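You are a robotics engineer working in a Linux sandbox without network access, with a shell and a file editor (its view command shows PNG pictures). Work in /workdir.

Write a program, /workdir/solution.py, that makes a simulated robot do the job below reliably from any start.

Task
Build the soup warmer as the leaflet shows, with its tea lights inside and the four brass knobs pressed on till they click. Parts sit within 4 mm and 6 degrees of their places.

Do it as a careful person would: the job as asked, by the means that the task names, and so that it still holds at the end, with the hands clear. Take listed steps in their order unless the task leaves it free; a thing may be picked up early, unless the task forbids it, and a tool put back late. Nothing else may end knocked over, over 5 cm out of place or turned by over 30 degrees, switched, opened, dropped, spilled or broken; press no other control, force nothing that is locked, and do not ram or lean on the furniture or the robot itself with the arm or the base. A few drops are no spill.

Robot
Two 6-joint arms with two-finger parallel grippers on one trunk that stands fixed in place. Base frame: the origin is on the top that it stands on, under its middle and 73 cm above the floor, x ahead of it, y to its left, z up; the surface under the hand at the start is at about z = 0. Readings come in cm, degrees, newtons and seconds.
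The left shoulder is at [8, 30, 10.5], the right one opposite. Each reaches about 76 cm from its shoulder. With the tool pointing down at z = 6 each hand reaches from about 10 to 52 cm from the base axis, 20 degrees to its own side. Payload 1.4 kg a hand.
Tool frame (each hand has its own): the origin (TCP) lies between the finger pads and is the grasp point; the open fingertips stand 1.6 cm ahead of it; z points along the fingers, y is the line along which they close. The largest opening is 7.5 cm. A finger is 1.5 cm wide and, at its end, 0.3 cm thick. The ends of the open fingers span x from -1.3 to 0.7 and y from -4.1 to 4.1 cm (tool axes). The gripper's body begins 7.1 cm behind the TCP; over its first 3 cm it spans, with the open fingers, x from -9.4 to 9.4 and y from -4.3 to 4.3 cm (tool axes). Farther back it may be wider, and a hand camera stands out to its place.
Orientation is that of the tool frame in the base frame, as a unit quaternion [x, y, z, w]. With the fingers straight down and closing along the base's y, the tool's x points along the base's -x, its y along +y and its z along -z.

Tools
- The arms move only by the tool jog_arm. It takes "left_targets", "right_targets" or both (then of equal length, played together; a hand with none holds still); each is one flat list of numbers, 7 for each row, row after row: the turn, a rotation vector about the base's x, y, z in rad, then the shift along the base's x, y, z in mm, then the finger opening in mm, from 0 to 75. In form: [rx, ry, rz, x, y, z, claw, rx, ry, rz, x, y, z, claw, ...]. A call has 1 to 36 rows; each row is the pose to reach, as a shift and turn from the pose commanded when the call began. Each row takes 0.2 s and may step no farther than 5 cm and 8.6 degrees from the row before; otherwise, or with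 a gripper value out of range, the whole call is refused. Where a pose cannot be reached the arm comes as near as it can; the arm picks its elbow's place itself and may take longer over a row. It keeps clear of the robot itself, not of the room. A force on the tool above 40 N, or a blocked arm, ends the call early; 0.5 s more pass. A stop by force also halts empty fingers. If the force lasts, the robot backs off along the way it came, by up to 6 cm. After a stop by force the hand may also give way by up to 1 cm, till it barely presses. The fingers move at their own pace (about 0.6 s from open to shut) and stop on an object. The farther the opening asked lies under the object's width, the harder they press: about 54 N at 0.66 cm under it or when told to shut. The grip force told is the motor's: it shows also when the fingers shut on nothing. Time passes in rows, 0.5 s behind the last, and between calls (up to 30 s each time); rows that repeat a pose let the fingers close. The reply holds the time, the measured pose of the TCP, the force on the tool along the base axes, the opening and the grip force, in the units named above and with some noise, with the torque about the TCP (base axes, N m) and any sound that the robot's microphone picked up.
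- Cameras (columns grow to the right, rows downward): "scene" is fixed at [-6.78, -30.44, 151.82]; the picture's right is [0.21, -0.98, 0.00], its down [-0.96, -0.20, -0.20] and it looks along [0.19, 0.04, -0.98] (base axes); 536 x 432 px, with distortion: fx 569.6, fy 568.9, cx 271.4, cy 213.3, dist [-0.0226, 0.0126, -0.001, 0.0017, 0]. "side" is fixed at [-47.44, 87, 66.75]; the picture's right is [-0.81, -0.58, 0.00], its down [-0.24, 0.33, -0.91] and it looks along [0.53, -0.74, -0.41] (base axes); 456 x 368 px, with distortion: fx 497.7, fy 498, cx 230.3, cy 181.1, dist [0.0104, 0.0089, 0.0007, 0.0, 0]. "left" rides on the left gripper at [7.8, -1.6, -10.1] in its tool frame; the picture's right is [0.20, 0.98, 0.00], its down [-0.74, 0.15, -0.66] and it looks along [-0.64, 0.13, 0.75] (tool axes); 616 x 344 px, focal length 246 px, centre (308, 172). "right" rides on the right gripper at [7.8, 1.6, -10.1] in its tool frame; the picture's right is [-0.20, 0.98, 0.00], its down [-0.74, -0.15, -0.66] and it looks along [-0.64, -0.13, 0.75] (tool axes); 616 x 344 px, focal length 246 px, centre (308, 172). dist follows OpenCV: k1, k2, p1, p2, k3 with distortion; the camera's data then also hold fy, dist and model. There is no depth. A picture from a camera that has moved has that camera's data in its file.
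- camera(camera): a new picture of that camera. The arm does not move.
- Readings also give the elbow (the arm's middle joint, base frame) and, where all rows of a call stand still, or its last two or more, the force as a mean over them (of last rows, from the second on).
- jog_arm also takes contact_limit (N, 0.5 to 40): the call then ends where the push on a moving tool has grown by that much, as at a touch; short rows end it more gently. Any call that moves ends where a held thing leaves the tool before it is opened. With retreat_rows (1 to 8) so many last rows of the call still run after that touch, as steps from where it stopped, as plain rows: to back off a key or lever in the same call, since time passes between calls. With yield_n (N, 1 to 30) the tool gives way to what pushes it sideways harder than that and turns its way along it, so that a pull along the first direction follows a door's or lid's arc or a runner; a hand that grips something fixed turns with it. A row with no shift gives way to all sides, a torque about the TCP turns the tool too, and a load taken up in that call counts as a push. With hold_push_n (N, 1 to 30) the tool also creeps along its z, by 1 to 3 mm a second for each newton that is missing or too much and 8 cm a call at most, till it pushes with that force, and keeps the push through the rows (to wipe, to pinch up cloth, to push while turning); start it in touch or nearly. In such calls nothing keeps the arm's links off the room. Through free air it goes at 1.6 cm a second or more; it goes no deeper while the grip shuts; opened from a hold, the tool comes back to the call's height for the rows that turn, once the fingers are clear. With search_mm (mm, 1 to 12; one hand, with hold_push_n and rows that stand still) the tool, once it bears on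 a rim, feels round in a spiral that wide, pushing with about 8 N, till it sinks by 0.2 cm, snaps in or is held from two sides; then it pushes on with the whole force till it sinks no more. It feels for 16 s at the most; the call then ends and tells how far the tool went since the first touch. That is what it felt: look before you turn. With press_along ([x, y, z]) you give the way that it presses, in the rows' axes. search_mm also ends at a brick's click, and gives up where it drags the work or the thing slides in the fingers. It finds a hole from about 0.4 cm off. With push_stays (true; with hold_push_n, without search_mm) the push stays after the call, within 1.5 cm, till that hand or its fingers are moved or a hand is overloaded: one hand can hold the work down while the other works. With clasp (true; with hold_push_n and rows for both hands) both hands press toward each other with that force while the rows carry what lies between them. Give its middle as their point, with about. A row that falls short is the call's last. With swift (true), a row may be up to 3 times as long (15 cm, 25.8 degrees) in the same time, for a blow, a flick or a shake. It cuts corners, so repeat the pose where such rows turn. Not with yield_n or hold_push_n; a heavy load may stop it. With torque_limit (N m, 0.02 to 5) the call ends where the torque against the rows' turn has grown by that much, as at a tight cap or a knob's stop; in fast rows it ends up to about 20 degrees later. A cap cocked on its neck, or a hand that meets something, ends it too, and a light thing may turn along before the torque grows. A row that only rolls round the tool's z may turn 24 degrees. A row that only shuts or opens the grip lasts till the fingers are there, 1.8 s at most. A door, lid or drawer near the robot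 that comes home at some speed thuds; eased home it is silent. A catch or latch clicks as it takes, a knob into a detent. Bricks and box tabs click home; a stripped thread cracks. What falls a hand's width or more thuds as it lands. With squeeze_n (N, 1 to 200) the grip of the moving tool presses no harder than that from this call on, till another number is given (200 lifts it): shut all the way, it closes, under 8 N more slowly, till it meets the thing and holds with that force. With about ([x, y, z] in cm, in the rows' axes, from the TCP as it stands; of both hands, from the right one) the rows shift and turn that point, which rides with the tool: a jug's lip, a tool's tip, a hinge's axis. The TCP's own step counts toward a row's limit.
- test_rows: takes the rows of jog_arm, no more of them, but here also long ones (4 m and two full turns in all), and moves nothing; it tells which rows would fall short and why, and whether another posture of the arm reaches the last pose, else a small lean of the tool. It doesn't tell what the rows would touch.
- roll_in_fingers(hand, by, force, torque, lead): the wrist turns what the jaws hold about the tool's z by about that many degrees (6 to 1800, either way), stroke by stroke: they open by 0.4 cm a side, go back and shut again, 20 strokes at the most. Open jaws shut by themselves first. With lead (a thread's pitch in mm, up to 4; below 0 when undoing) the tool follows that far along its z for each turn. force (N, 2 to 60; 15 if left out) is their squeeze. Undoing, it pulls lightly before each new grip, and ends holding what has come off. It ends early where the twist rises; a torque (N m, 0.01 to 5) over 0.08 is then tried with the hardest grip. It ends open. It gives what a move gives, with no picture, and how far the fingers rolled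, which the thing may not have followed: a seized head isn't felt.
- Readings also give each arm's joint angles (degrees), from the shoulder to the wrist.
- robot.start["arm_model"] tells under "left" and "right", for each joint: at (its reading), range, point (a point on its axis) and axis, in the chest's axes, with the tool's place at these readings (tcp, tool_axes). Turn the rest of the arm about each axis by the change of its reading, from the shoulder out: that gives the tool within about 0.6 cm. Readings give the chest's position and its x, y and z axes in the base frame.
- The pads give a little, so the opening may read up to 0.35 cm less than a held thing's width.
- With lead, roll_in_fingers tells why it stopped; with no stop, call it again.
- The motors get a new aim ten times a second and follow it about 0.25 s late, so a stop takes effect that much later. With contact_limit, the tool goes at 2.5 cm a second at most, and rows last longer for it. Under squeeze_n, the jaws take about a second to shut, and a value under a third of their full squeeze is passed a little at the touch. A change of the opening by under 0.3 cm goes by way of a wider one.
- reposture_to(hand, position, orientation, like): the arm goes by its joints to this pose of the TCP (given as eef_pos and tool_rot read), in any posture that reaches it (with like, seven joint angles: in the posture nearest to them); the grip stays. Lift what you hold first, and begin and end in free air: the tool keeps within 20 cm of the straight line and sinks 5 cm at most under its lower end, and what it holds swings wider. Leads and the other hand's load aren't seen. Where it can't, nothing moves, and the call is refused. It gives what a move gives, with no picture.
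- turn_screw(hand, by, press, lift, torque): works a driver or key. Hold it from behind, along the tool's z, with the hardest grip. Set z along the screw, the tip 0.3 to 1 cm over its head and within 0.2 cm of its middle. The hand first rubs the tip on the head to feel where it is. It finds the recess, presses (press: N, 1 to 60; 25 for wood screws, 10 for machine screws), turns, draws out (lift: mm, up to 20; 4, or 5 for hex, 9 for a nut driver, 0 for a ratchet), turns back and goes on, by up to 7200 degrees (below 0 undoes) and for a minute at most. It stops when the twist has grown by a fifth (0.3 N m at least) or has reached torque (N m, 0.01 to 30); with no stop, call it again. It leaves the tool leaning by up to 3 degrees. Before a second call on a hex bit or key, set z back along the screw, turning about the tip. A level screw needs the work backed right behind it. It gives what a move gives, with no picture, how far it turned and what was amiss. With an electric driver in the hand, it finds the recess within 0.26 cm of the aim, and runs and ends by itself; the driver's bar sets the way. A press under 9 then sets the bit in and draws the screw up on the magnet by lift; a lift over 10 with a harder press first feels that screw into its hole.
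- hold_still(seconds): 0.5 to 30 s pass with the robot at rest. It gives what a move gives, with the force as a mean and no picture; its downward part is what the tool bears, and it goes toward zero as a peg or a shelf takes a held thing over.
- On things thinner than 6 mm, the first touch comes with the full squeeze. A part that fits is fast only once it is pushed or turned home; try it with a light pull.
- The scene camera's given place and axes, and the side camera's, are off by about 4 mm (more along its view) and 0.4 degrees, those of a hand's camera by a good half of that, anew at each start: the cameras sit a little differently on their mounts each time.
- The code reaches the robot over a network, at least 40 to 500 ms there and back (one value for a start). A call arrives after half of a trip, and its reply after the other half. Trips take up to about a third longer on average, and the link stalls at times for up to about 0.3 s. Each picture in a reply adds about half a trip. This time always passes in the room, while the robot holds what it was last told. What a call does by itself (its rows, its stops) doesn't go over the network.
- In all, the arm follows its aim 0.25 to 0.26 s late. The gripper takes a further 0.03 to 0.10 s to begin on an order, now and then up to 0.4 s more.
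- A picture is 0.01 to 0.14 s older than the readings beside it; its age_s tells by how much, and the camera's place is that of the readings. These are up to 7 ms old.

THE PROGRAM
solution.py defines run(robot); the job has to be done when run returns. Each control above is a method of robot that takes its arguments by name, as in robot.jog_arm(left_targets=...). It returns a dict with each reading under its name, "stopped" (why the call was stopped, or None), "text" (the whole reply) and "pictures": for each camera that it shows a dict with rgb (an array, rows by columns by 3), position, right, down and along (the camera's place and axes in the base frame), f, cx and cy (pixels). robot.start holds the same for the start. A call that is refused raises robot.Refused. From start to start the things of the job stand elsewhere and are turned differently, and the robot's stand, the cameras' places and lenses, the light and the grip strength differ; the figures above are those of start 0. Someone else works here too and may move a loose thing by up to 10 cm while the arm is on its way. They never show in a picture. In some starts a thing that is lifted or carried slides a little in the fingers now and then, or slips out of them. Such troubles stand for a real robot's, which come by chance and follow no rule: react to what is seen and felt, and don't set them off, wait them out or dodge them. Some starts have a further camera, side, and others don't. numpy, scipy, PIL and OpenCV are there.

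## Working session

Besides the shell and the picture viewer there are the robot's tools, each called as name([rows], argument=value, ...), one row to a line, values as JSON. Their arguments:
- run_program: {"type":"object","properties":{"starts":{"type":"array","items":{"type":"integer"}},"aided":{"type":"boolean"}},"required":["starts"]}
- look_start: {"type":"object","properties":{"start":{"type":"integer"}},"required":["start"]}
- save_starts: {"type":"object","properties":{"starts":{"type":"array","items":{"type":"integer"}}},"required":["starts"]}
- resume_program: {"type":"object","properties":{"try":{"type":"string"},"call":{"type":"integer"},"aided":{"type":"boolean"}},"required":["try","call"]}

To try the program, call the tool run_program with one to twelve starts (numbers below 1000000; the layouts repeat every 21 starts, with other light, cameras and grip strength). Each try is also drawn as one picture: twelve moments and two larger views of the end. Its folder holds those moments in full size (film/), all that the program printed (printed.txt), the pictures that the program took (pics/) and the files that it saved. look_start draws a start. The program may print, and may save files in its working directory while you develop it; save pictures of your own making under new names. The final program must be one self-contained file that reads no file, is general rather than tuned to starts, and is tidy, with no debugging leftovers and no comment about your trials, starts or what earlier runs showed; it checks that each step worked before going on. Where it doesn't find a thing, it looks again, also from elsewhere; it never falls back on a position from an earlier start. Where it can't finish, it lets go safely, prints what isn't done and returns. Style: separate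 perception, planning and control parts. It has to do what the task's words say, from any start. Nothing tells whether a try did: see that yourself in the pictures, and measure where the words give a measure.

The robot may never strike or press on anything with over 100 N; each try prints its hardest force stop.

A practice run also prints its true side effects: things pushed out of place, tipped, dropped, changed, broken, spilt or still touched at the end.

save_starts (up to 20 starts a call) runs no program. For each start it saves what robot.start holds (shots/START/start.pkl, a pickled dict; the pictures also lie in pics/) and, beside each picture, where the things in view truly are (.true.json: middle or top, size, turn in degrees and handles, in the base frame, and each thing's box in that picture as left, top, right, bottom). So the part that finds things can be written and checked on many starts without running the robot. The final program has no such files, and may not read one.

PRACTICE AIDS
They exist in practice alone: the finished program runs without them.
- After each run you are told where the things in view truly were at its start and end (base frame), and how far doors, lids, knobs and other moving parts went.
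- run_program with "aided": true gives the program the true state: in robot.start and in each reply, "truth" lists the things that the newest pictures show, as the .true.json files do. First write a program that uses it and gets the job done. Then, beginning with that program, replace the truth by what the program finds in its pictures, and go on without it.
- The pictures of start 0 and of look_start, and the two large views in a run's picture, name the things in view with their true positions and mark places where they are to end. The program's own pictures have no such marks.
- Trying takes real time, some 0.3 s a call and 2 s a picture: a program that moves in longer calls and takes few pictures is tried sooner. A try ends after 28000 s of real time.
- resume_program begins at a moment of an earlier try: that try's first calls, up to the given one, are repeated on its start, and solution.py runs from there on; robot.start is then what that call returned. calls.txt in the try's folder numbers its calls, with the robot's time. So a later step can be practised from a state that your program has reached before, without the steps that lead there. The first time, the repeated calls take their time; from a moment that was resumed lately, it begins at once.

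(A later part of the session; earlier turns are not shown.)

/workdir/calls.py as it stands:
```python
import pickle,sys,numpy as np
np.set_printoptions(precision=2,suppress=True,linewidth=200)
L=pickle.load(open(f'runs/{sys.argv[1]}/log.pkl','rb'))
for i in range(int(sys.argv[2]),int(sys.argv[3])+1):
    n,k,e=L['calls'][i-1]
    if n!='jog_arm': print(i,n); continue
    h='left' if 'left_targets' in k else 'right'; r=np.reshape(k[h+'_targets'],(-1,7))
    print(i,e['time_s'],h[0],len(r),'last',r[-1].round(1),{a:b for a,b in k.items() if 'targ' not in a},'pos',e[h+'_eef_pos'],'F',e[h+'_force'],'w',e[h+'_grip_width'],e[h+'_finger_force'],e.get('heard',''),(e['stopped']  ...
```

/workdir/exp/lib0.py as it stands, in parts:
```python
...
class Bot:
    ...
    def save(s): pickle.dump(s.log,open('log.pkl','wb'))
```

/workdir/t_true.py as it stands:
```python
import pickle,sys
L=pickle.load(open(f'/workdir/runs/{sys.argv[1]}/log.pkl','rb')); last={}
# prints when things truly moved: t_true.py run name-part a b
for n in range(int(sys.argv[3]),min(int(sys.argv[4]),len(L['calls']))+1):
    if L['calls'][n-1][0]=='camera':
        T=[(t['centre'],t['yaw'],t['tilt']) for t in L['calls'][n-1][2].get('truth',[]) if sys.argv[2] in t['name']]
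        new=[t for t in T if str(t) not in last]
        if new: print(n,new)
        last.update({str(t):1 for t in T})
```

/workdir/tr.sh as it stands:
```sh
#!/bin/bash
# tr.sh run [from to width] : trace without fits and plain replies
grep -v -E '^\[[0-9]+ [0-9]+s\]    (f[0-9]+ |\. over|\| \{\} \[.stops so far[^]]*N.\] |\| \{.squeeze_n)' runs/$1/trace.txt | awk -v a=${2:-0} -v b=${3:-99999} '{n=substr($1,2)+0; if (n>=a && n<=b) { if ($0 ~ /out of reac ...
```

```bash
cd /workdir; ls runs/033_start116/pics | grep -E "^(44[0-9]|45[0-9]|46[0-9])" | head -30; python3 t_true.py 033_start116 tile 440 465 2>&1 | head -60; cat devlayer.py | head -120
```

```text
441_right.json
441_right.png
449_right.json
449_right.png
454_right.json
454_right.png
456_right.json
456_right.png
462_right.json
462_right.png
464_right.json
464_right.png
466_right.json
466_right.png
468_right.json
468_right.png
442 [([24.6, -4.6, 4.6], 86.0, 0), ([38.8, -35.5, 3.7], -90.0, 0), ([33.0, -28.7, 3.7], -90.0, 0), ([33.0, -42.3, 3.7], -90.0, 0)]
448 [([38.7, -35.4, 4.4], -90.0, 0)]
453 [([35.3, -5.5, 13.0], 86.0, 7), ([33.4, -27.9, 3.7], -84.0, 3), ([34.7, -41.4, 3.7], -85.0, 5)]
464 [([39.1, -35.7, 2.8], -80.0, 90)]

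# ---------------- development layer ----------------
import pickle,time,traceback,sys
np.set_printoptions(precision=2,suppress=True,linewidth=200)
_L={'calls':[],'fits':[],'notes':[],'states':[]}; _quiet=[0]; _job=[None]; _out=open('trace.txt','w',buffering=1)
_names={id(v):k for k,v in list(globals().items()) if isinstance(v,Shape)}
def _t(*a): print(f"[{len(_L['calls'])} {_L.get('time',0):.0f}s]",*a,file=_out)
def note(tag,*a):
    a=[np.r_[x[:3]*10,x[3:]/DEG].round(1) if isinstance(x,np.ndarray) and x.shape==(6,) else x for x in a]; _t('   .',tag,*a)
class _Robot:
    def __init__(s,r): s.r=r; s.start=r.start; _L['start']={k:v for k,v in r.start.items() if k!='pictures'}
    def __getattr__(s,n):
        if n in('Refused',): return getattr(s.r,n)
        if n.startswith('__'): raise AttributeError(n)
        def f(**k):
            if len(_L['calls'])>=1500: raise RuntimeError('call cap')
            r=getattr(s.r,n)(**k); e={a:b for a,b in r.items() if a!='pictures'}; _L['calls'].append((n,k,e)); _L['time']=r.get('time_s',_L.get('time',0))
            if 'truth' in r: _L['truth']=r['truth']
            if n=='camera':
                for c,p in r['pictures'].items(): p['id']=(len(_L['calls']),c); e['picture']={a:b for a,b in p.items() if a!='rgb'}
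            elif n=='test_rows':
                if 'every row' not in r['text']: _t('   ? ',r['text'][r['text'].find('(row'):][:70])
            else:
                x=[l[:200] for l in r['text'].split('\n') if not l.startswith(('head pan','stops so far','time','left_','right_','chest','left joints','right joints'))]
                o={a:b for a,b in k.items() if 'targets' not in a}
                if x or o or r['stopped']:
                    h='left' if 'left_targets' in k else 'right'; _t('   |',o,x,'STOP '+str(r['stopped']) if r['stopped'] else '',r.get(h+'_force'),r.get(h+'_grip_width'),r.get(h+'_finger_force'))
            return r
        return f
_vi=View.__init__
def _vinit(s,p,*a,**k): _vi(s,p,*a,**k); s.id=p.get('id')
View.__init__=_vinit
_fit=fit
def _pv(v): return (v.id,v.frame,cv2.imencode('.png',v.covered)[1])
def _logfit(shape,guess,views,spread,reach,hiders,F,axes=None):
    _L['fits'].append(dict(n=len(_L['calls']),shape=_names.get(id(shape),"BASE" if isinstance(shape,Assembly) else "FINGERS"),guess=guess,spread=spread,reach=reach,hiders=[(_names[id(a)],b) for a,b in hiders],F=tuple(F),axes=axes,views=[_pv(v) for v in views]))
    g=gap(guess,F.frame); _t(f"   f{len(_L['fits'])-1}",_L['fits'][-1]['shape'],f"sup {F.support:.2f} n{F.count} d{(F.doubt or 0)*10:.1f} at",F.frame[:3,3],f"T{tilt_of(F.frame)/DEG:.0f} moved",np.r_[g[:3]*10,g[3:]/DEG].round(1))
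def fit(shape,guess,views,spread,reach,hiders=(),axes=None):
    F=_fit(shape,guess,views,spread,reach,hiders,axes)
    if not _quiet[0]: _logfit(shape,guess,views,spread,reach,hiders,F,axes)
    return F
_fr=fit_round
def fit_round(thing,views,world):
    _quiet[0]+=1; F=_fr(thing,views,world); _quiet[0]-=1; _logfit(thing.kind.shape,thing.frame,views,None,None,world.hiders(thing),F); return F
def _d(x):
    if isinstance(x,Thing): return f"{x.kind.name}{x.frame[:3,3].round(1)}T{tilt_of(x.frame)/DEG:.0f}{''.join(h[0] for h in x.lifts)}"
    if isinstance(x,Move): return f"{x.hand} {_d(x.thing)} c{x.cost:.1f} ->{x.index} {x.place[:3,3].round(1)}T{tilt_of(x.place)/DEG:.0f} pitch{angle_between((x.pick@x.grip)[:3,2],-UP)/DEG:.0f}"
    if isinstance(x,(Load,)): return x.kind.name
    if isinstance(x,Kind): return x.name
    if isinstance(x,Arm): return x.hand
    return str(x)[:40]
_TN={'candle cup':'cup','tea light':'tea light','long flower tile':'long tile','short flower tile':'short tile','warmer grate':'grate','brass corner knob':'knob','warmer base':'base'}
def _tr(kind,place):
    c=[t for t in _L.get('truth',[]) if _TN.get(t['name'])==kind]
    if not c: return ''
    t=min(c,key=lambda t:norm(np.array(t['centre'])-place)); return f"truth {t['centre']} y{t['yaw']} T{t['tilt']}"
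_KN={id(v):k for k,v in list(globals().items()) if isinstance(v,Kind)}
def _ws(w): return dict(base=w.base,middle=w.middle,boards=list(w.boards),fixtures=[(_names[id(a)],b) for a,b in w.fixtures],loose=[(_KN[id(t.kind)],t.frame,dict(t.lifts),0) for t in w.loose],seated=[(_KN[id(k)],i,f) for (k,i),f in w.seated.items()])
_ca=Chart.add
def _cadd(s,view,trust): _L.setdefault('chart',[]).append((len(_L['calls']),_pv(view),trust,_ws(s.world),_L.get('truth'))); return _ca(s,view,trust)
Chart.add=_cadd
_bi=Builder.__init__
def _binit(s,r): _bi(s,r); _job[0]=s
Builder.__init__=_binit
def _wrap(C,n):
    f=getattr(C,n)
    def g(s,*a,**k):
        j=_job[0]; w=j.world; kind=j.load and j.load.kind
        if n in('advance','travel'): _L['states'].append((len(_L['calls']),n,_ws(w),{h:l.values for h,l in j.crew.limbs.items()},dict(j.planner.rests),(a[0].hand,a[0].joints,a[1],a[2]) if n=='travel' else _KN[id(a[0])]))
        else: _t(n,*[_d(x) for x in a if not isinstance(x,(np.ndarray,View))])
        try: return f(s,*a,**k)
        except Trouble as e:
            if not hasattr(e,'told'): e.told=1; _t('  TROUBLE',e); isinstance(e,NoWay) or _L['notes'].append(f"{len(_L['calls'])} {str(e)[:60]}")
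            raise
        finally:
            if n in('survey','calibrate') and w.base is not None: _t('   base',w.base[:3,3],round(yaw_of(w.base)/DEG,1),_tr('base',w.base[:3,3]),[round(r[0]/DEG) for r in j.planner.rests.values()],*map(_d,w.loose))
            if n=='calibrate':
                for l in j.crew.limbs.values(): _t('   cal',l.hand,len(l.sightings),'rms',np.sqrt(np.mean(np.r_[l.misfits(w.base),0]**2)).round(2),l.offsets/DEG,l.values[12:15],l.values[18:21])
            if n in('examine','search'): k0=getattr(a[0],'kind',a[0]); _t('   ->',_tr(k0.name,a[0].frame[:3,3]) if n=='examine' else '',*[_d(t)+''.join(f'{v:+.2f}' for v in t.lifts.values()) for t in w.loose if t.kind is k0])
            if n=='seat': _t('   ->',_tr(kind.name,w.seat(kind,a[0])[:3,3]),'SEATED' if (kind,a[0]) in w.seated else 'NOT')
    setattr(C,n,g)
for _C in (Crew,Scout,Builder):
  for _n in ('survey','calibrate','examine','pick','seat','set_down','search','recover','miss','advance','travel','nudge','relocate','confirm','find_base_anew'):
    if _n in vars(_C): _wrap(_C,_n)
_run=run
def run(robot):
    t0=time.process_time()
    try: _run(_Robot(robot))
    except Exception: e=traceback.format_exc(); _t(e); print(e.strip().split('\n')[-1][-100:])
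    finally:
        pickle.dump(_L,open('log.pkl','wb')); w=_job[0].world
        print('seated',len(w.seated),'calls',len(_L['calls']),'time',_L.get('time'),'cpu',round(time.process_time()-t0),'|',' | '.join(_L['notes'])[:240])
```

```bash
cd /workdir; cat src/25_parts.py; grep -n "def fit_held" -A32 src/40_survey.py
```

```text
# =====================================================================================
# THE KIT AND ITS SURROUNDINGS: a part's frame lies at its middle, the base's on the table
# =====================================================================================

PIN_X, PIN_Y, CUP_XS, BAR_PITCH = 10.0, 5.5, (0, -6, 6), 4.0
PLATE_TOP, POST_TOP, PIN_TOP, BOARD_TOP = 1.8, 7.8, 9.6, 0.9


def base_shape(grooved):
    boxes = [((-11.43, -6.93, 0.77 if grooved else 0), (11.43, 6.93, 1.66), "dark")]
    walls = [(-.4, .86, -.4, .86), (-.86, -.4, .35, .86), (-.86, -.4, -.86, -.35), (.35, .86, -.86, -.4),
             (-.86, -.35, -.86, -.4)] if grooved else [(-.86, .86, -.86, .86)]
    for (sx, sy), (x0, x1, y0, y1) in itertools.product(CORNERS, walls):
        boxes.append(((sx * (PIN_X + x0), sy * (PIN_Y + y0), 1.66),
                      (sx * (PIN_X + x1), sy * (PIN_Y + y1), POST_TOP), "dark"))
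    pins = [(sx * PIN_X, sy * PIN_Y, 0.39, POST_TOP, 9.51, "brass") for sx, sy in CORNERS]
    return Shape(boxes, pins if grooved else pins + [(x, 0, 2.9, 1.66, 2.25, "") for x in CUP_XS])


def grate_shape():
    boxes = [block((1.3, 1.3, 0.3), (sx * PIN_X, sy * PIN_Y, 0), "iron") for sx, sy in CORNERS]
    boxes += [block((8.7, 0.6, 0.3), (0, y, 0), "iron") for y in (-PIN_Y, PIN_Y)]
    boxes += [block((0.6, 4.2, 0.3), (x, 0, 0), "iron") for x in (-PIN_X, PIN_X)]
    boxes += [block((0.55, 4.9, 0.3), (i * BAR_PITCH, 0, 0), "iron") for i in (-1.5, -0.5, 0.5, 1.5)]
    return Shape(boxes, marks=[rim(0.5, 0.3, 1, "any", sx * PIN_X, sy * PIN_Y) for sx, sy in CORNERS])


BASE, BASE_HULL, GRATE = base_shape(True), base_shape(False), grate_shape()
CUP = Lathe([(2.4, -0.85), (2.4, 0.85)], "", [rim(2.4, 0.85, 1, "glaze"), rim(2.05, 0.85, 1, "dark")])
LIGHT = Lathe([(1.9, -0.85), (1.9, 0.85)], "", [rim(1.855, 0.82, 1, "iron")])
KNOB = Lathe([(1.04, -0.82), (1.08, 0.33), (0.88, 0.82)], "brass",
             [rim(0.45, -0.82, -1, "dark"), rim(1.04, -0.82, -1, "any"), rim(0.88, 0.82, 1, "any")], 0.12)
PIN = Lathe([(0.39, -0.9), (0.39, 0.78), (0.27, 0.9)], "brass", [], 0.07)
LONG_TILE, SHORT_TILE = Tile(9.5, (-6.87, -2.29, 2.29, 6.87)), Tile(5.0, (-2.22, 2.22))
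RACK_PLACES = [(0, 5.4, 9.5), (0, 0, 9.5), (-6.8, -5.8, 5.0), (6.8, -5.8, 5.0)]
RACK = Shape([block((half, 0.25, 2.8), (x, y, 0), "white") for x, y, half in RACK_PLACES], spacing=0.6)
CLIPS = Shape([block((3.5, 0.9, 0.8), (x, y, -2.0)) for x, y, _ in RACK_PLACES], spacing=9)
BOARD = Shape([((-14, -14, 0), (14, 14, BOARD_TOP), "wood")], spacing=0.7)
LEAFLET = Shape([((0, -21, 0), (0.1, 21, 29.7), "white")], spacing=1.0)
LEAFLET_LEAN = turn([0, 30 * DEG, 0])
TRUNK = Shape(drums=[(0, 0, 4.9, 0, 4.5, ""), (0, 0, 3.9, 4.5, 10, "")], spacing=9)
POLE = Shape(drums=[(0, 0, 2.6, 0, 60, ""), (2.2, 0, 8.5, 52, 66, "")], spacing=9)
POLE_FRAME = pose((0, 0, 8), turn([0, -15 * DEG, 0]))
TABLE_LOW, TABLE_HIGH = np.array([-42, -64]), np.array([38, 58])   # from the middle between the boards
KEEP_OUT = Shape([((-90, -99, 0), (90, TABLE_LOW[1], 99), ""), ((-90, TABLE_HIGH[1] + 9, 0), (90, 120, 18), "")],
                 spacing=99)
ARM_FOOT = Shape([((-3.9, -10.6, 0), (4.1, 10.6, 1.0), "")], [(0, 0, 4.0, 0, 7, "")], spacing=9)


def grips(pinches, depth, pitches):
    """Tool poses in a part's frame that put a point of it between the pads, depth ahead of the TCP."""
    return np.array([pose(pinch, tool_rotation(0, pitch * DEG)) @ pose((-0.2, 0, -depth))
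                     for pinch in pinches for pitch in pitches])


# A height over the seat at which a part can catch, and how far off in x and y it may be and still pass.
Gate = namedtuple("Gate", "height capture", defaults=[(0.18, 0.18)])
# What takes a part, how far it lies under the part's seat, and how much a sight of it counts.
Socket = namedtuple("Socket", "shape depth trust")


@dataclass(eq=False)
class Kind:
    """A sort of part: where it belongs on the base, and how it is held and put there."""

    name: str
    shape: Shape
    seats: list
    grips: np.ndarray
    width: float      # between the pads
    opening: float    # of the fingers as they come down round it
    squeeze: float    # newtons
    gates: tuple      # at which it can catch on what receives it, from the top down
    drop: float = 0   # height over its seat at which it is let go
    play: float = 0   # how far it can shift once it is let go
    lean: float = 0   # by how much its face may lean for each cm that it is over its seat
    socket: Socket = None

    @property
    def entry(self):
        return self.gates[0].height

    @property
    def hover(self):
        """The height over its seat to which it is carried."""
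        return max(self.entry + 1.1, self.gates[-1].height + 2)

    @property
    def round(self):
        return isinstance(self.shape, Lathe)

    @property
    def spins(self):
        """The turns about its upright axis that leave it looking the same."""
        count = 24 if self.round else 2
        return np.array([pose(yaw=2 * math.pi * i / count) for i in range(count)])


PITCHES, ANY_PITCHES = range(-20, 46, 5), range(-60, 61, 5)
TILE_TRAITS = dict(width=0.5, opening=2.2, squeeze=200, lean=0.8 * DEG,
                   gates=(Gate(PIN_TOP - PLATE_TOP - 0.1, (0.22, 0.9)), Gate(POST_TOP - PLATE_TOP, (0.9, 0.13))))
CUPS = Kind("cup", CUP, [pose((x, 0, PLATE_TOP + 0.85)) for x in CUP_XS],
            grips([(0, 0, 0.55)], 1.0, ANY_PITCHES), 4.8, 6.8, 30, (Gate(0.45),))
LIGHTS = Kind("tea light", LIGHT, [pose((x, 0, PLATE_TOP + 1.25)) for x in CUP_XS],
              grips([(0, 0, 0.45)], 1.1, ANY_PITCHES), 3.8, 5.8, 25, (Gate(1.3),),
              drop=0.8, play=0.2, socket=Socket(CUP, 0.4, 1))
LONG_TILES = Kind("long tile", LONG_TILE, [pose((0, y, PLATE_TOP + 2.8)) for y in (-PIN_Y, PIN_Y)],
                  grips(itertools.product((-3.8, -5.2), [0], (0.7, 1.5)), 0.5, PITCHES), **TILE_TRAITS)
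SHORT_TILES = Kind("short tile", SHORT_TILE, [pose((x, 0, PLATE_TOP + 2.8), yaw=90 * DEG) for x in (-PIN_X, PIN_X)],
                   grips(itertools.product((1.5, 0, -1.5), [0], (0.7, 1.5)), 0.5, range(-20, 56, 5)), **TILE_TRAITS)
GRATES = Kind("grate", GRATE, [pose((0, 0, POST_TOP + 0.3))],
              pose(yaw=90 * DEG) @ grips([(0, 0, 0)], 0.7, PITCHES), 5.1, 6.8, 200, (Gate(PIN_TOP - POST_TOP),))
KNOBS = Kind("knob", KNOB, [pose((sx * PIN_X, sy * PIN_Y, POST_TOP + 1.55)) for sx, sy in CORNERS],
             grips([(0, 0, 0.25), (0, 0, 0.55)], 0.95, ANY_PITCHES), 2.16, 3.8, 200, (Gate(1.15),),
             socket=Socket(PIN, 0.65, 0.5))
CUPS_BY_RIM = replace(CUPS, grips=grips([(0, -2.22, 0.45), (0, 2.22, 0.45)], 1.0, ANY_PITCHES), width=0.35, opening=2)
TURNING_GRIPS = grips([(0, 0, 0.2), (0, 0, -0.2)], 1.1, range(-180, 180, 5))
BUILD_ORDER = [CUPS, LIGHTS, LONG_TILES, SHORT_TILES, GRATES, KNOBS]


@dataclass(eq=False)
class Thing:
    """A part as last seen. For each hand that has examined it, lifts says how much higher it seemed to that hand."""

    kind: Kind
    frame: np.ndarray
    lifts: dict = field(default_factory=dict)

    @property
    def examined(self):
        return bool(self.lifts)


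class World:
    """What is known to be on the table. Solids are pairs (shape, frame)."""

    def __init__(self, feet):
        self.base, self.boards, self.fixtures, self.loose, self.seated = None, [], [], [], {}
        self.middle = np.array([33.0, 21.0, 0.0])   # until the table is seen, the wall is taken to be close by
        self.body = [(TRUNK, pose()), (POLE, POLE_FRAME)] + [(ARM_FOOT, pose(foot)) for foot in feet]

    def seat(self, kind, index):
        return self.base @ kind.seats[index]

    def empty_seats(self, kind):
        return [index for index in range(len(kind.seats)) if (kind, index) not in self.seated]

    def of_kind(self, kind):
        return [thing for thing in self.loose if thing.kind is kind]

    def built(self):
        return [(kind.shape, self.base @ frame) for (kind, _), frame in self.seated.items()]

    def assembly(self):
        """The base with the parts that sit snugly on it, and the other parts."""
        snug = [(kind.shape, frame) for (kind, _), frame in self.seated.items() if kind not in (CUPS, LIGHTS)]
        others = [solid for solid in self.built() if solid[0] in (CUP, LIGHT)]
        others += [(thing.kind.shape, thing.frame) for thing in self.loose]
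        return Assembly([(BASE, pose())] + snug, ("white", "stripe")), others

    def parts(self, without=None):
        return self.built() + [(thing.kind.shape, thing.frame) for thing in self.loose if thing is not without]

    def furnishings(self, without=None):
        return self.fixtures + self.parts(without) + ([] if self.base is None else [(BASE_HULL, self.base)])

    def hiders(self, without=None):
        return self.body + self.furnishings(without)

    def obstacles(self, without=None):
        return self.furnishings(without) + [(BOARD, frame) for frame in self.boards] + [(KEEP_OUT, pose(self.middle))]

    def on_table(self, points, border):
        local = (points - self.middle)[..., :2]
        return ((local > TABLE_LOW + border) & (local < TABLE_HIGH - border)).all(-1)

    def ground(self, points):
        """Height of the table, a board or the base's plate under points."""
        heights = np.zeros(np.shape(points)[:-1])
        for shape, frame, top in [(BOARD, frame, BOARD_TOP) for frame in self.boards] + [(BASE, self.base, PLATE_TOP)]:
            heights[(abs(carry(inverse(frame), points)[..., :2]) < shape.high[:2]).all(-1)] = top
        return heights


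285:def fit_held(shape, held, view, tool, world):
286-    """A held part's pose in the tool's frame, allowing that it may have slid or swung between the pads."""
287-    hiders, pinch = [(BASE, world.base)], tool @ pose((0, 0, 0.4))
288-
289-    def slipped(sag, swing):
290-        slip = shifted(pinch, -rise(tool) * sag) @ pose(rotation=turn([0, swing * DEG, 0])) @ inverse(pinch)
291-        return fit(shape, slip @ tool @ held, [view], (0.4, 0.05, 0.5, 0.6, 5, 0.6), 12, hiders, pinch)
292-
293-    def merit(handicap, found):
294-        likeness = shape.likeness(view, found.frame, hiders + world.built()) if isinstance(shape, Tile) else 0
295-        return found.count * (found.support - 0.15) + 60 * max(likeness, 0.3) - handicap
296-
297-    def best():
298-        return max(fits, key=lambda pair: merit(*pair))[1]
299-
300-    # Each fit is paired with the number of edge points that it must gain to be believed.
301-    fits = [(0, fit(shape, tool @ held, [view], (0.12, 0.05, 0.12, 0.6, 1.5, 0.6), 5, hiders, pinch)),
302-            (5, slipped(0, 0))]
303-    if not isinstance(shape, Lathe):
304-        fits += [(12, slipped(0, swing)) for swing in (-8, 8)]
305-        if best().support < 0.5:
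306-            fits += [(20, slipped(*slip)) for slip in itertools.product((-0.7, 0.7, 1.4, 2.1), range(-18, 19, 9))]
307-    return inverse(tool) @ best().frame
308-
309-
310-def shows_seated(view, world, kind, seat):
311-    """Whether a view shows a part of this kind at a seat, which is given in the base's frame."""
312-    base = refit_base(view, world, [(kind.shape, world.base @ seat)])
313-    if base is None:
314-        return False
315-    found = fit(kind.shape, base @ seat, [view], (0.2, 0.2, 0.2, 3, 3, 0.01 if kind.round else 1), 8,
316-                [(BASE, base)] + [solid for solid in world.built() if not isinstance(solid[0], Lathe)])
317-    error = gap(base @ seat, found.frame)
```

```bash
cd /workdir; python3 - <<'E'
from PIL import Image
import glob
ims=[Image.open(f'runs/033_start116/pics/{n}_right.png') for n in (441,449,454,456,462,464)]
W,H=ims[0].size
o=Image.new('RGB',(W*2,H*3))
for i,m in enumerate(ims): o.paste(m,(i%2*W,i//2*H))
o.save('v/a.png')
E
grep -n "" runs/033_start116/trace.txt | awk -F'[][ ]' '$2>=438 && $2<=460' | cut -c1-200; sed -n 1,3p runs/033_start116/calls.txt | cut -c1-200; cat t_true.py
```

```text
459:[438 613s]    f336 BOARD sup 0.00 n0 d4.3 at [33.03 29.55  0.  ] T0 moved [0. 0. 0. 0. 0. 0.]
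460:[438 613s]    f337 BOARD sup 0.84 n145 d1.3 at [ 32.59 -35.48  -0.02] T0 moved [ 0.4  0.1 -0.2  0.  -0.  -0.2]
461:[438 613s]    f338 LONG_TILE sup 0.74 n673 d1.3 at [ 38.33 -35.57   3.7 ] T0 moved [-4.4 -0.8  0.   0.  -0.  -1.1]
462:[438 613s]    f339 LONG_TILE sup 0.73 n673 d1.5 at [ 38.33 -35.56   3.74] T0 moved [-0.1  0.1  0.4  0.1 -0.1  0.1]
463:[438 613s]    -> truth [38.8, -35.5, 3.7] y-90.0 T0 long tile[ 38.3 -35.6   3.7]T0r+0.04
464:[438 613s] pick right long tile[ 38.3 -35.6   3.7]T0r c2.3 ->0 [35.4 -5.3  4.6]T0 pitch0
465:[442 617s]    f340 LONG_TILE sup 0.60 n222 d0.7 at [ 38.22 -35.54   3.74] T0 moved [-1.1  0.2 -0.  -0.2 -0.  -0.3]
466:[442 617s]    f341 LONG_TILE sup 0.60 n222 d0.7 at [ 38.22 -35.54   3.74] T0 moved [-1.1  0.2 -0.  -0.2 -0.  -0.3]
467:[446 622s]    | {'squeeze_n': 200} []  [1.2, 1.3, 0.5] 0.44 59.0
468:[448 623s]    f342 LONG_TILE sup 0.14 n130 d1.5 at [ 38.14 -35.56   6.94] T2 moved [-0.3  0.8 -0.7  1.8 -0.   0.2]
469:[448 623s]    f343 LONG_TILE sup 0.32 n67 d3.1 at [ 38.11 -35.55   5.92] T3 moved [ -0.7   1.  -10.8   1.4   2.   -0.3]
470:[448 623s]    f344 LONG_TILE sup 0.26 n101 d3.0 at [ 38.15 -36.21   7.86] T17 moved [-0.2 -4.8  3.4 -9.6  0.3 -0.4]
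471:[448 623s]    f345 LONG_TILE sup 0.16 n85 d4.4 at [ 38.12 -35.99   6.47] T10 moved [-0.5 -5.  -0.3  1.1  0.5 -0.4]
472:[448 623s]    f346 LONG_TILE sup 0.23 n79 d3.5 at [ 38.16 -36.74   9.54] T28 moved [ -0.1 -10.1   6.7 -10.5   0.8  -0.2]
473:[448 623s]    f347 LONG_TILE sup 0.30 n111 d2.7 at [ 38.28 -35.75   6.97] T12 moved [  1.1  -0.1 -13.2  -3.6   0.4   0.3]
474:[448 623s]    f348 LONG_TILE sup 0.10 n59 d5.2 at [ 38.14 -36.21   7.22] T6 moved [-0.4 -5.7 -4.8 -6.5  1.2 -0.8]
475:[448 623s]    f349 LONG_TILE sup 0.20 n86 d3.2 at [ 38.1  -35.98   8.11] T14 moved [-0.7 -5.2  9.7  4.7  0.3  0.1]
476:[448 623s]    f350 LONG_TILE sup 0.14 n71 d5.1 at [ 38.11 -36.46   7.32] T20 moved [ -0.7 -12.6   7.    1.8   0.4   0.1]
477:[448 623s]    f351 LONG_TILE sup 0.27 n126 d2.8 at [ 38.25 -36.39   7.14] T16 moved [ 0.8 -6.6 -3.3  1.1 -0.4  0.5]
478:[448 623s]    f352 LONG_TILE sup 0.27 n129 d2.7 at [ 38.25 -36.24   6.88] T14 moved [ 0.8 -5.  -0.1 -5.9 -0.2  0.4]
479:[448 623s]    f353 LONG_TILE sup 0.59 n129 d2.2 at [ 38.21 -35.38   5.08] T1 moved [  0.4   2.6 -12.2  -1.1   0.2   0.1]
480:[448 623s]    f354 LONG_TILE sup 0.52 n127 d2.5 at [ 38.2  -35.42   4.9 ] T2 moved [ 0.3  0.4 -8.5 -8.   0.4 -0. ]
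481:[448 623s]    f355 LONG_TILE sup 0.49 n97 d3.1 at [ 38.18 -35.22   4.02] T13 moved [  0.   -0.2 -12.   -5.1   0.7  -0.6]
482:[448 623s]    f356 LONG_TILE sup 0.31 n132 d2.6 at [ 38.26 -36.27   6.52] T15 moved [ 0.9 -5.4 -2.6  2.8 -0.4  1. ]
483:[448 623s]    f357 LONG_TILE sup 0.34 n131 d2.6 at [ 38.26 -36.39   6.2 ] T11 moved [ 0.9 -6.5  0.2 -2.5 -0.4  0.8]
484:[448 623s]    f358 LONG_TILE sup 0.61 n130 d2.0 at [ 38.2 -35.4   4.9] T1 moved [ 0.3  2.4 -7.  -1.   0.   0.1]
485:[448 623s]    f359 LONG_TILE sup 0.62 n130 d1.9 at [ 38.19 -35.4    4.87] T0 moved [ 0.3  0.6 -1.7 -9.9  0.1  0.1]
486:[448 623s]    f360 LONG_TILE sup 0.52 n98 d3.0 at [ 38.17 -35.25   3.92] T12 moved [-0.  -0.5 -6.  -6.1  0.5 -0.5]
487:[448 623s]    f361 LONG_TILE sup 0.42 n154 d2.5 at [ 38.24 -35.75   5.43] T8 moved [ 0.7 -0.1 -6.4  9.7 -0.4  0.9]
488:[448 623s]    f362 LONG_TILE sup 0.43 n153 d2.3 at [ 38.23 -35.74   5.42] T7 moved [ 0.7 -0.1 -0.7  1.1 -0.3  0.8]
489:[448 623s]    f363 LONG_TILE sup 0.60 n130 d1.8 at [ 38.19 -35.41   4.79] T0 moved [ 0.3  2.3 -1.1 -0.9 -0.1  0.2]
490:[448 623s]    f364 LONG_TILE sup 0.61 n131 d1.8 at [ 38.19 -35.41   4.77] T0 moved [ 0.3  0.5  4.3 -9.8  0.1  0.2]
491:[448 623s]    f365 LONG_TILE sup 0.50 n100 d3.0 at [ 38.15 -35.38   3.81] T9 moved [-0.2 -1.8 -0.1 -9.4  0.4 -0.3]
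492:[448 623s] seat 0
493:[453 633s]    f366 LONG_TILE sup 0.64 n100 d1.2 at [35.13 -5.54 13.38] T8 moved [ 0.3 -0.6 -0.9 -0.4 -0.8 -0.2]
494:[453 633s]    f367 LONG_TILE sup 0.57 n130 d2.3 at [35.17 -5.13 13.4 ] T8 moved [ 0.7  3.5 -0.7  4.  -0.7  0.8]
495:[453 633s]    f368 LONG_TILE sup 0.57 n129 d2.3 at [35.17 -5.13 13.41] T8 moved [ 1.  -0.4 -5.5 -3.8 -0.1 -0.1]
496:[453 633s]    f369 LONG_TILE sup 0.56 n120 d2.4 at [35.23 -5.55 12.88] T8 moved [ 1.1  4.  -1.5  5.1 -1.1  0.5]
497:[453 633s]    f370 BASE sup 0.82 n241 d0.5 at [30.01 -4.81 -0.06] T0 moved [ 1.3  0.6 -0.6 -0.2 -0.1  0.1]
498:[453 633s]    f371 BASE sup 0.70 n224 d0.7 at [30.15 -5.14  0.34] T1 moved [ 2.8 -2.6  3.4 -0.5 -0.2  0.4]
499:[453 633s]   TROUBLE a long tile cannot be seated as it is held
500:[453 633s]    -> truth [35.3, -5.5, 13.0] y86.0 T7 NOT
501:[453 633s] recover
502:[453 633s] set_down
503:[459 646s]    | {'contact_limit': 15} ["stopped in row 7 (right hand): the force on the tool changed by as much as was asked; the commanded pose now lies on the row's line, as far along as the too
1 0.1 s camera
2 1.8 s jog_arm
3 3.4 s jog_arm
import pickle,sys
L=pickle.load(open(f'/workdir/runs/{sys.argv[1]}/log.pkl','rb')); last={}
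# prints when things truly moved: t_true.py run name-part a b
for n in range(int(sys.argv[3]),min(int(sys.argv[4]),len(L['calls']))+1):
    if L['calls'][n-1][0]=='camera':
        T=[(t['centre'],t['yaw'],t['tilt']) for t in L['calls'][n-1][2].get('truth',[]) if sys.argv[2] in t['name']]
        new=[t for t in T if str(t) not in last]
        if new: print(n,new)
        last.update({str(t):1 for t in T})
```

View /workdir/v/a.png

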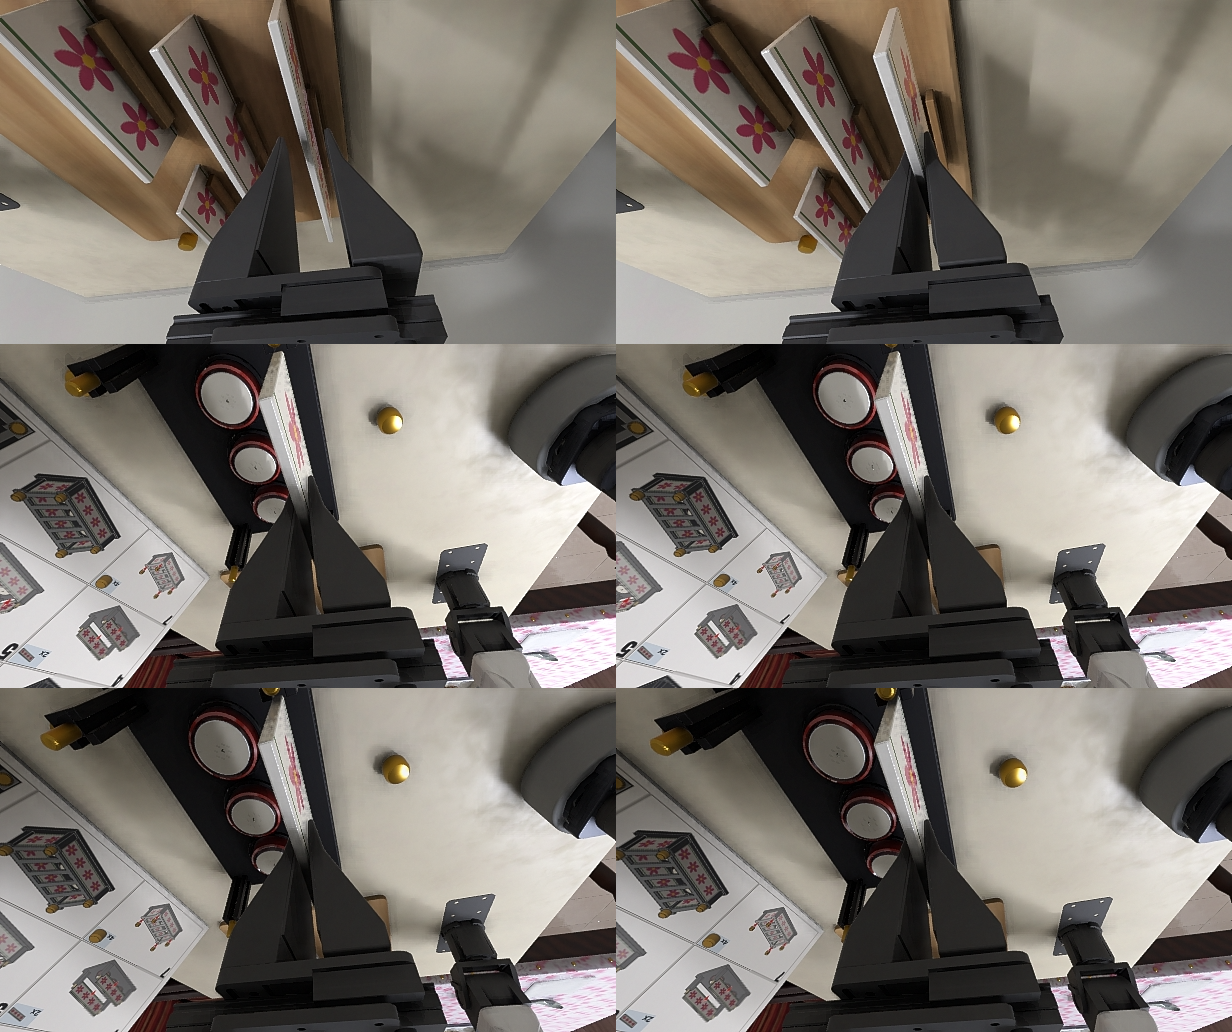

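```bash
cd /workdir; cat show.py | head -40; timeout 100 python3 show.py 033_start116 340 364 366 370 r=300 s=1 c=2; ./tr.sh 033_start120 600 700 150
```

```text
# show.py run fitnumbers... [r=radius] [c=cols] [s=scale]
exec(open('/workdir/dev.py').read())
def load(run): return pickle.load(open(f'runs/{run}/log.pkl','rb'))
def view_of(run,L,v):
    (n,c),frame,cov=v; off=L.get('offset',0); fs=sorted(glob.glob(f'runs/{run}/pics/*_{c}.png'),key=lambda f:int(f.split('/')[-1].split('_')[0]))
    fs=[f for f in fs if int(f.split('/')[-1].split('_')[0])>0]; ks=[i+1 for i,x in enumerate(L['calls']) if x[0]=='camera' and x[1]['camera']==c]
    p=dict(L['calls'][n-1][2]['picture']); p['rgb']=cv2.imread(fs[len(fs)-len(ks)+ks.index(n)])[:,:,::-1].copy(); V=View(p); V.frame=frame; V.covered=cv2.imdecode(cov,0); return V
def parts(run,L,i):
    f=L['fits'][i]; return f,globals()[f['shape']],[view_of(run,L,v) for v in f['views']],[(globals()[a],b) for a,b in f['hiders']]
if __name__=='__main__' and sys.argv[0].endswith('show.py'):
    o=dict(a.split('=') for a in sys.argv[1:] if '=' in a); ims=[]; r=int(o.get('r',60)); sc=float(o.get('s',2.5))
    for a in [a for a in sys.argv[1:] if '=' not in a]:
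        if 'start' in a: run=a; L=load(run); continue
        f,S,V,H=parts(run,L,int(a)); F=f['F'][0]
        for v in V: ims.append(label(draw(v,[(S,F)] if 'raw' not in o else [],around(v,F[:3,3],r) if r else None,sc,float(o.get('g',.8)),H),f"{a} {f['shape']} {f['F'][1]:.2f}"))
    sheet(ims,int(o.get('c',4)))
[619] . wriggle 0.56
[621] . in [8. -3.2 75.1 -0.5 -1.9 -0.2] 7.0 7.83 [0.3 -0.26]
[647] . in [-1. 0.1 67.6 0.1 0.8 -0. ] 7.0 6.89 [-0.14 -0.13]
[657] . wriggle 0.7
[659] . in [-1.4 -2. 61.2 -0.5 -0.7 -0.4] 5.3 6.24 [-0.14 -0.13]
[661] TROUBLE a long tile does not go into its seat
[661] -> truth [37.3, 8.5, 13.1] y-87.0 T5 NOT
[661] recover
[662] set_down
[669] | {'contact_limit': 15} [] [2.4, -1.3, 11.2] 0.44 56.1
[670] | {'contact_limit': 15} ['stopped in row 6 (right hand): the force on the tool passed its limit at 40 N (the readings are from after the stop); 
[672] examine long tile[43.6 -20.5 3.7]T0r right
[678] -> truth [44.3, -20.6, 3.7] y-90.0 T3 long tile[43.6 -20.5 3.7]T2r+0.14
[678] pick right long tile[43.6 -20.5 3.7]T2r c3.9 ->0 [36.6 8.5 4.6]T0 pitch30
[690] seat 0Traceback (most recent call last):
  File "/workdir/show.py", line 15, in <module>
    for v in V: ims.append(label(draw(v,[(S,F)] if 'raw' not in o else [],around(v,F[:3,3],r) if r else None,sc,float(o.get('g',.8)),H),f"{a} {f['shape']} {f['F'][1]:.2f}"))
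                                 ~~~~^^^^^^^^^^^^^^^^^^^^^^^^^^^^^^^^^^^^^^^^^^^^^^^^^^^^^^^^^^^^^^^^^^^^^^^^^^^^^^^^^^^^^^^^^^^^^^^^^^
  File "<string>", line 10, in draw
  File "/workdir/grid.py", line 4, in crop
    c=cv2.resize((255*(im[y0:y1,x0:x1]/255.)**g).astype(np.uint8),None,fx=sc,fy=sc,interpolation=cv2.INTER_CUBIC)
cv2.error: OpenCV(4.12.0) /io/opencv/modules/imgproc/src/resize.cpp:4208: error: (-215:Assertion failed) !ssize.empty() in function 'resize'
```

View /workdir/v/a.png

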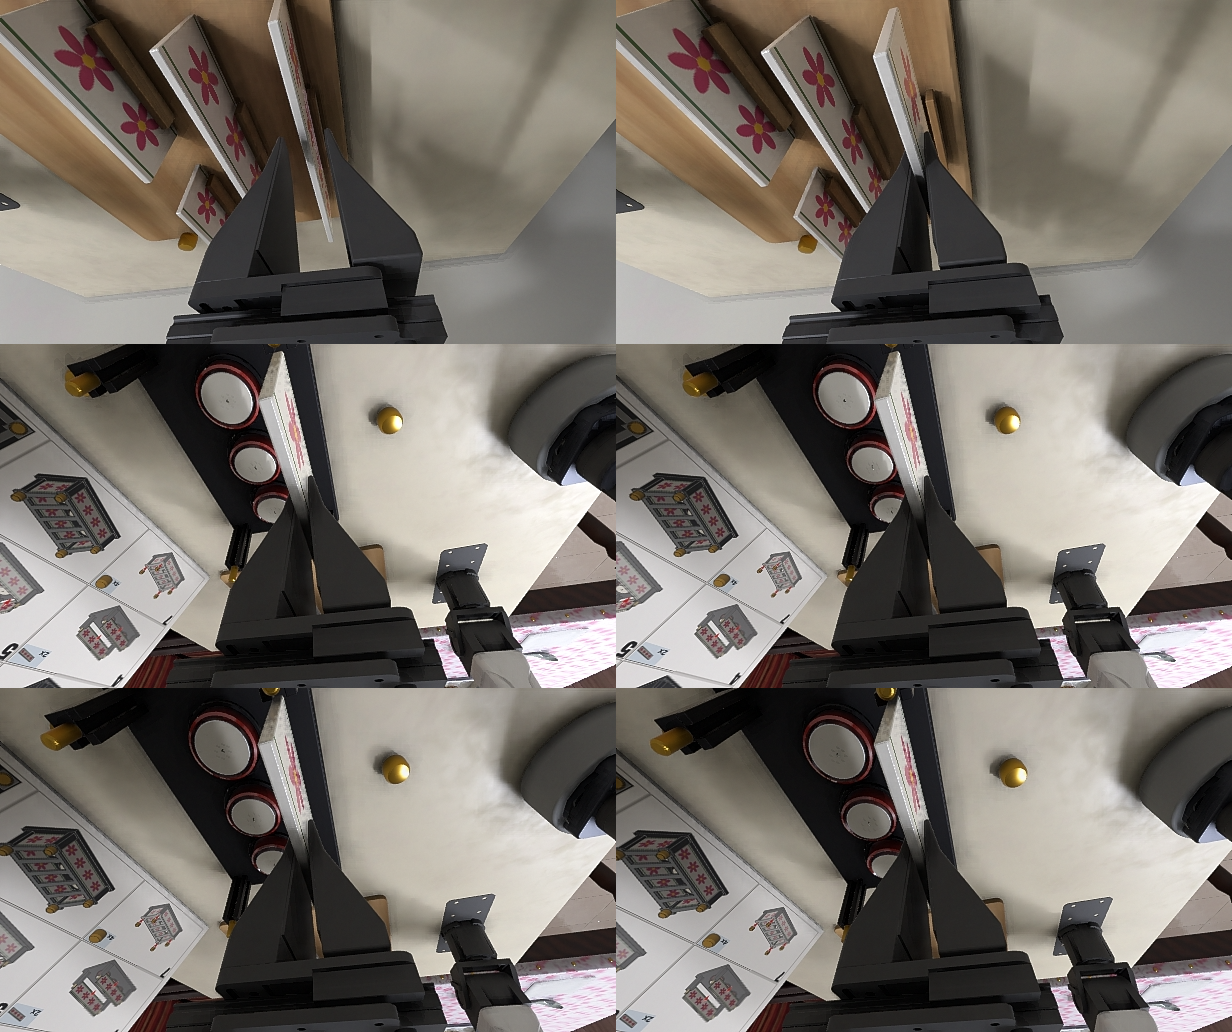

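```bash
cd /workdir; timeout 100 python3 show.py 033_start116 340 364 366 372 r=0 s=1 c=2; python3 calls.py 033_start120 661 672
```

```text
661 733.7 r 1 last [ 0.  -0.  -0.  -0.6 -0.5 15.9  0. ] {} pos [37.26, 4.35, 14.54] F [0.1, -0.3, -3.5] w 0.44 55.9  
662 735.2 r 4 last [-0.   0.   0.  -2.  -0.7 21.6  0. ] {} pos [37.04, 4.33, 17.28] F [-7.2, -6.2, -5.9] w 0.44 56.1  
663 test_rows
664 740.3 r 22 last [   1.     0.4   -2.2   -2.4 -155.2  223.5    0. ] {} pos [36.76, -10.89, 39.13] F [2.1, 0.9, -0.4] w 0.44 56.2  
665 745.7 r 24 last [  -0.9   -0.3    2.2   73.3 -133.5 -307.3    0. ] {} pos [44.06, -24.47, 9.26] F [-4.1, 0.9, -1.6] w 0.44 55.8  
666 747.1 r 4 last [  0.   -0.    0.    0.5   2.3 -33.6   0. ] {} pos [43.89, -24.34, 6.53] F [0.7, -0.5, 4.0] w 0.44 56.0  
667 747.8 r 1 last [-0.  -0.   0.   2.2  1.  -6.3  0. ] {} pos [43.87, -24.32, 6.48] F [0.1, -0.3, 8.1] w 0.44 55.7  
668 748.6 r 1 last [ 0.   0.   0.  -5.1 -1.8 10.6  0. ] {} pos [43.87, -24.36, 6.56] F [4.7, 0.1, 1.8] w 0.44 56.4  
669 750.6 r 7 last [ -0.    0.   -0.    2.4   1.2 -16.6   0. ] {'contact_limit': 15} pos [43.88, -24.28, 6.44] F [2.4, -1.3, 11.2] w 0.44 56.1  
670 752.6 r 6 last [ -0.    0.    0.    2.3   0.4 -15.4   0. ] {'contact_limit': 15} pos [44.01, -24.28, 4.87] F [-0.5, 0.4, -0.5] w 0.43 56.3  stopped in row 6 (right hand): the force on the to
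671 753.6 r 1 last [ 0.  0.  0.  0.  0.  0. 22.] {} pos [44.02, -24.28, 4.85] F [-1.2, -0.1, 0.1] w 2.27 0.0  
672 755.1 r 5 last [-0.   0.  -0.  -0.3 -0.1 40.1 22. ] {} pos [44.01, -24.25, 8.29] F [-3.1, -0.8, -1.6] w 2.27 0.0  
```

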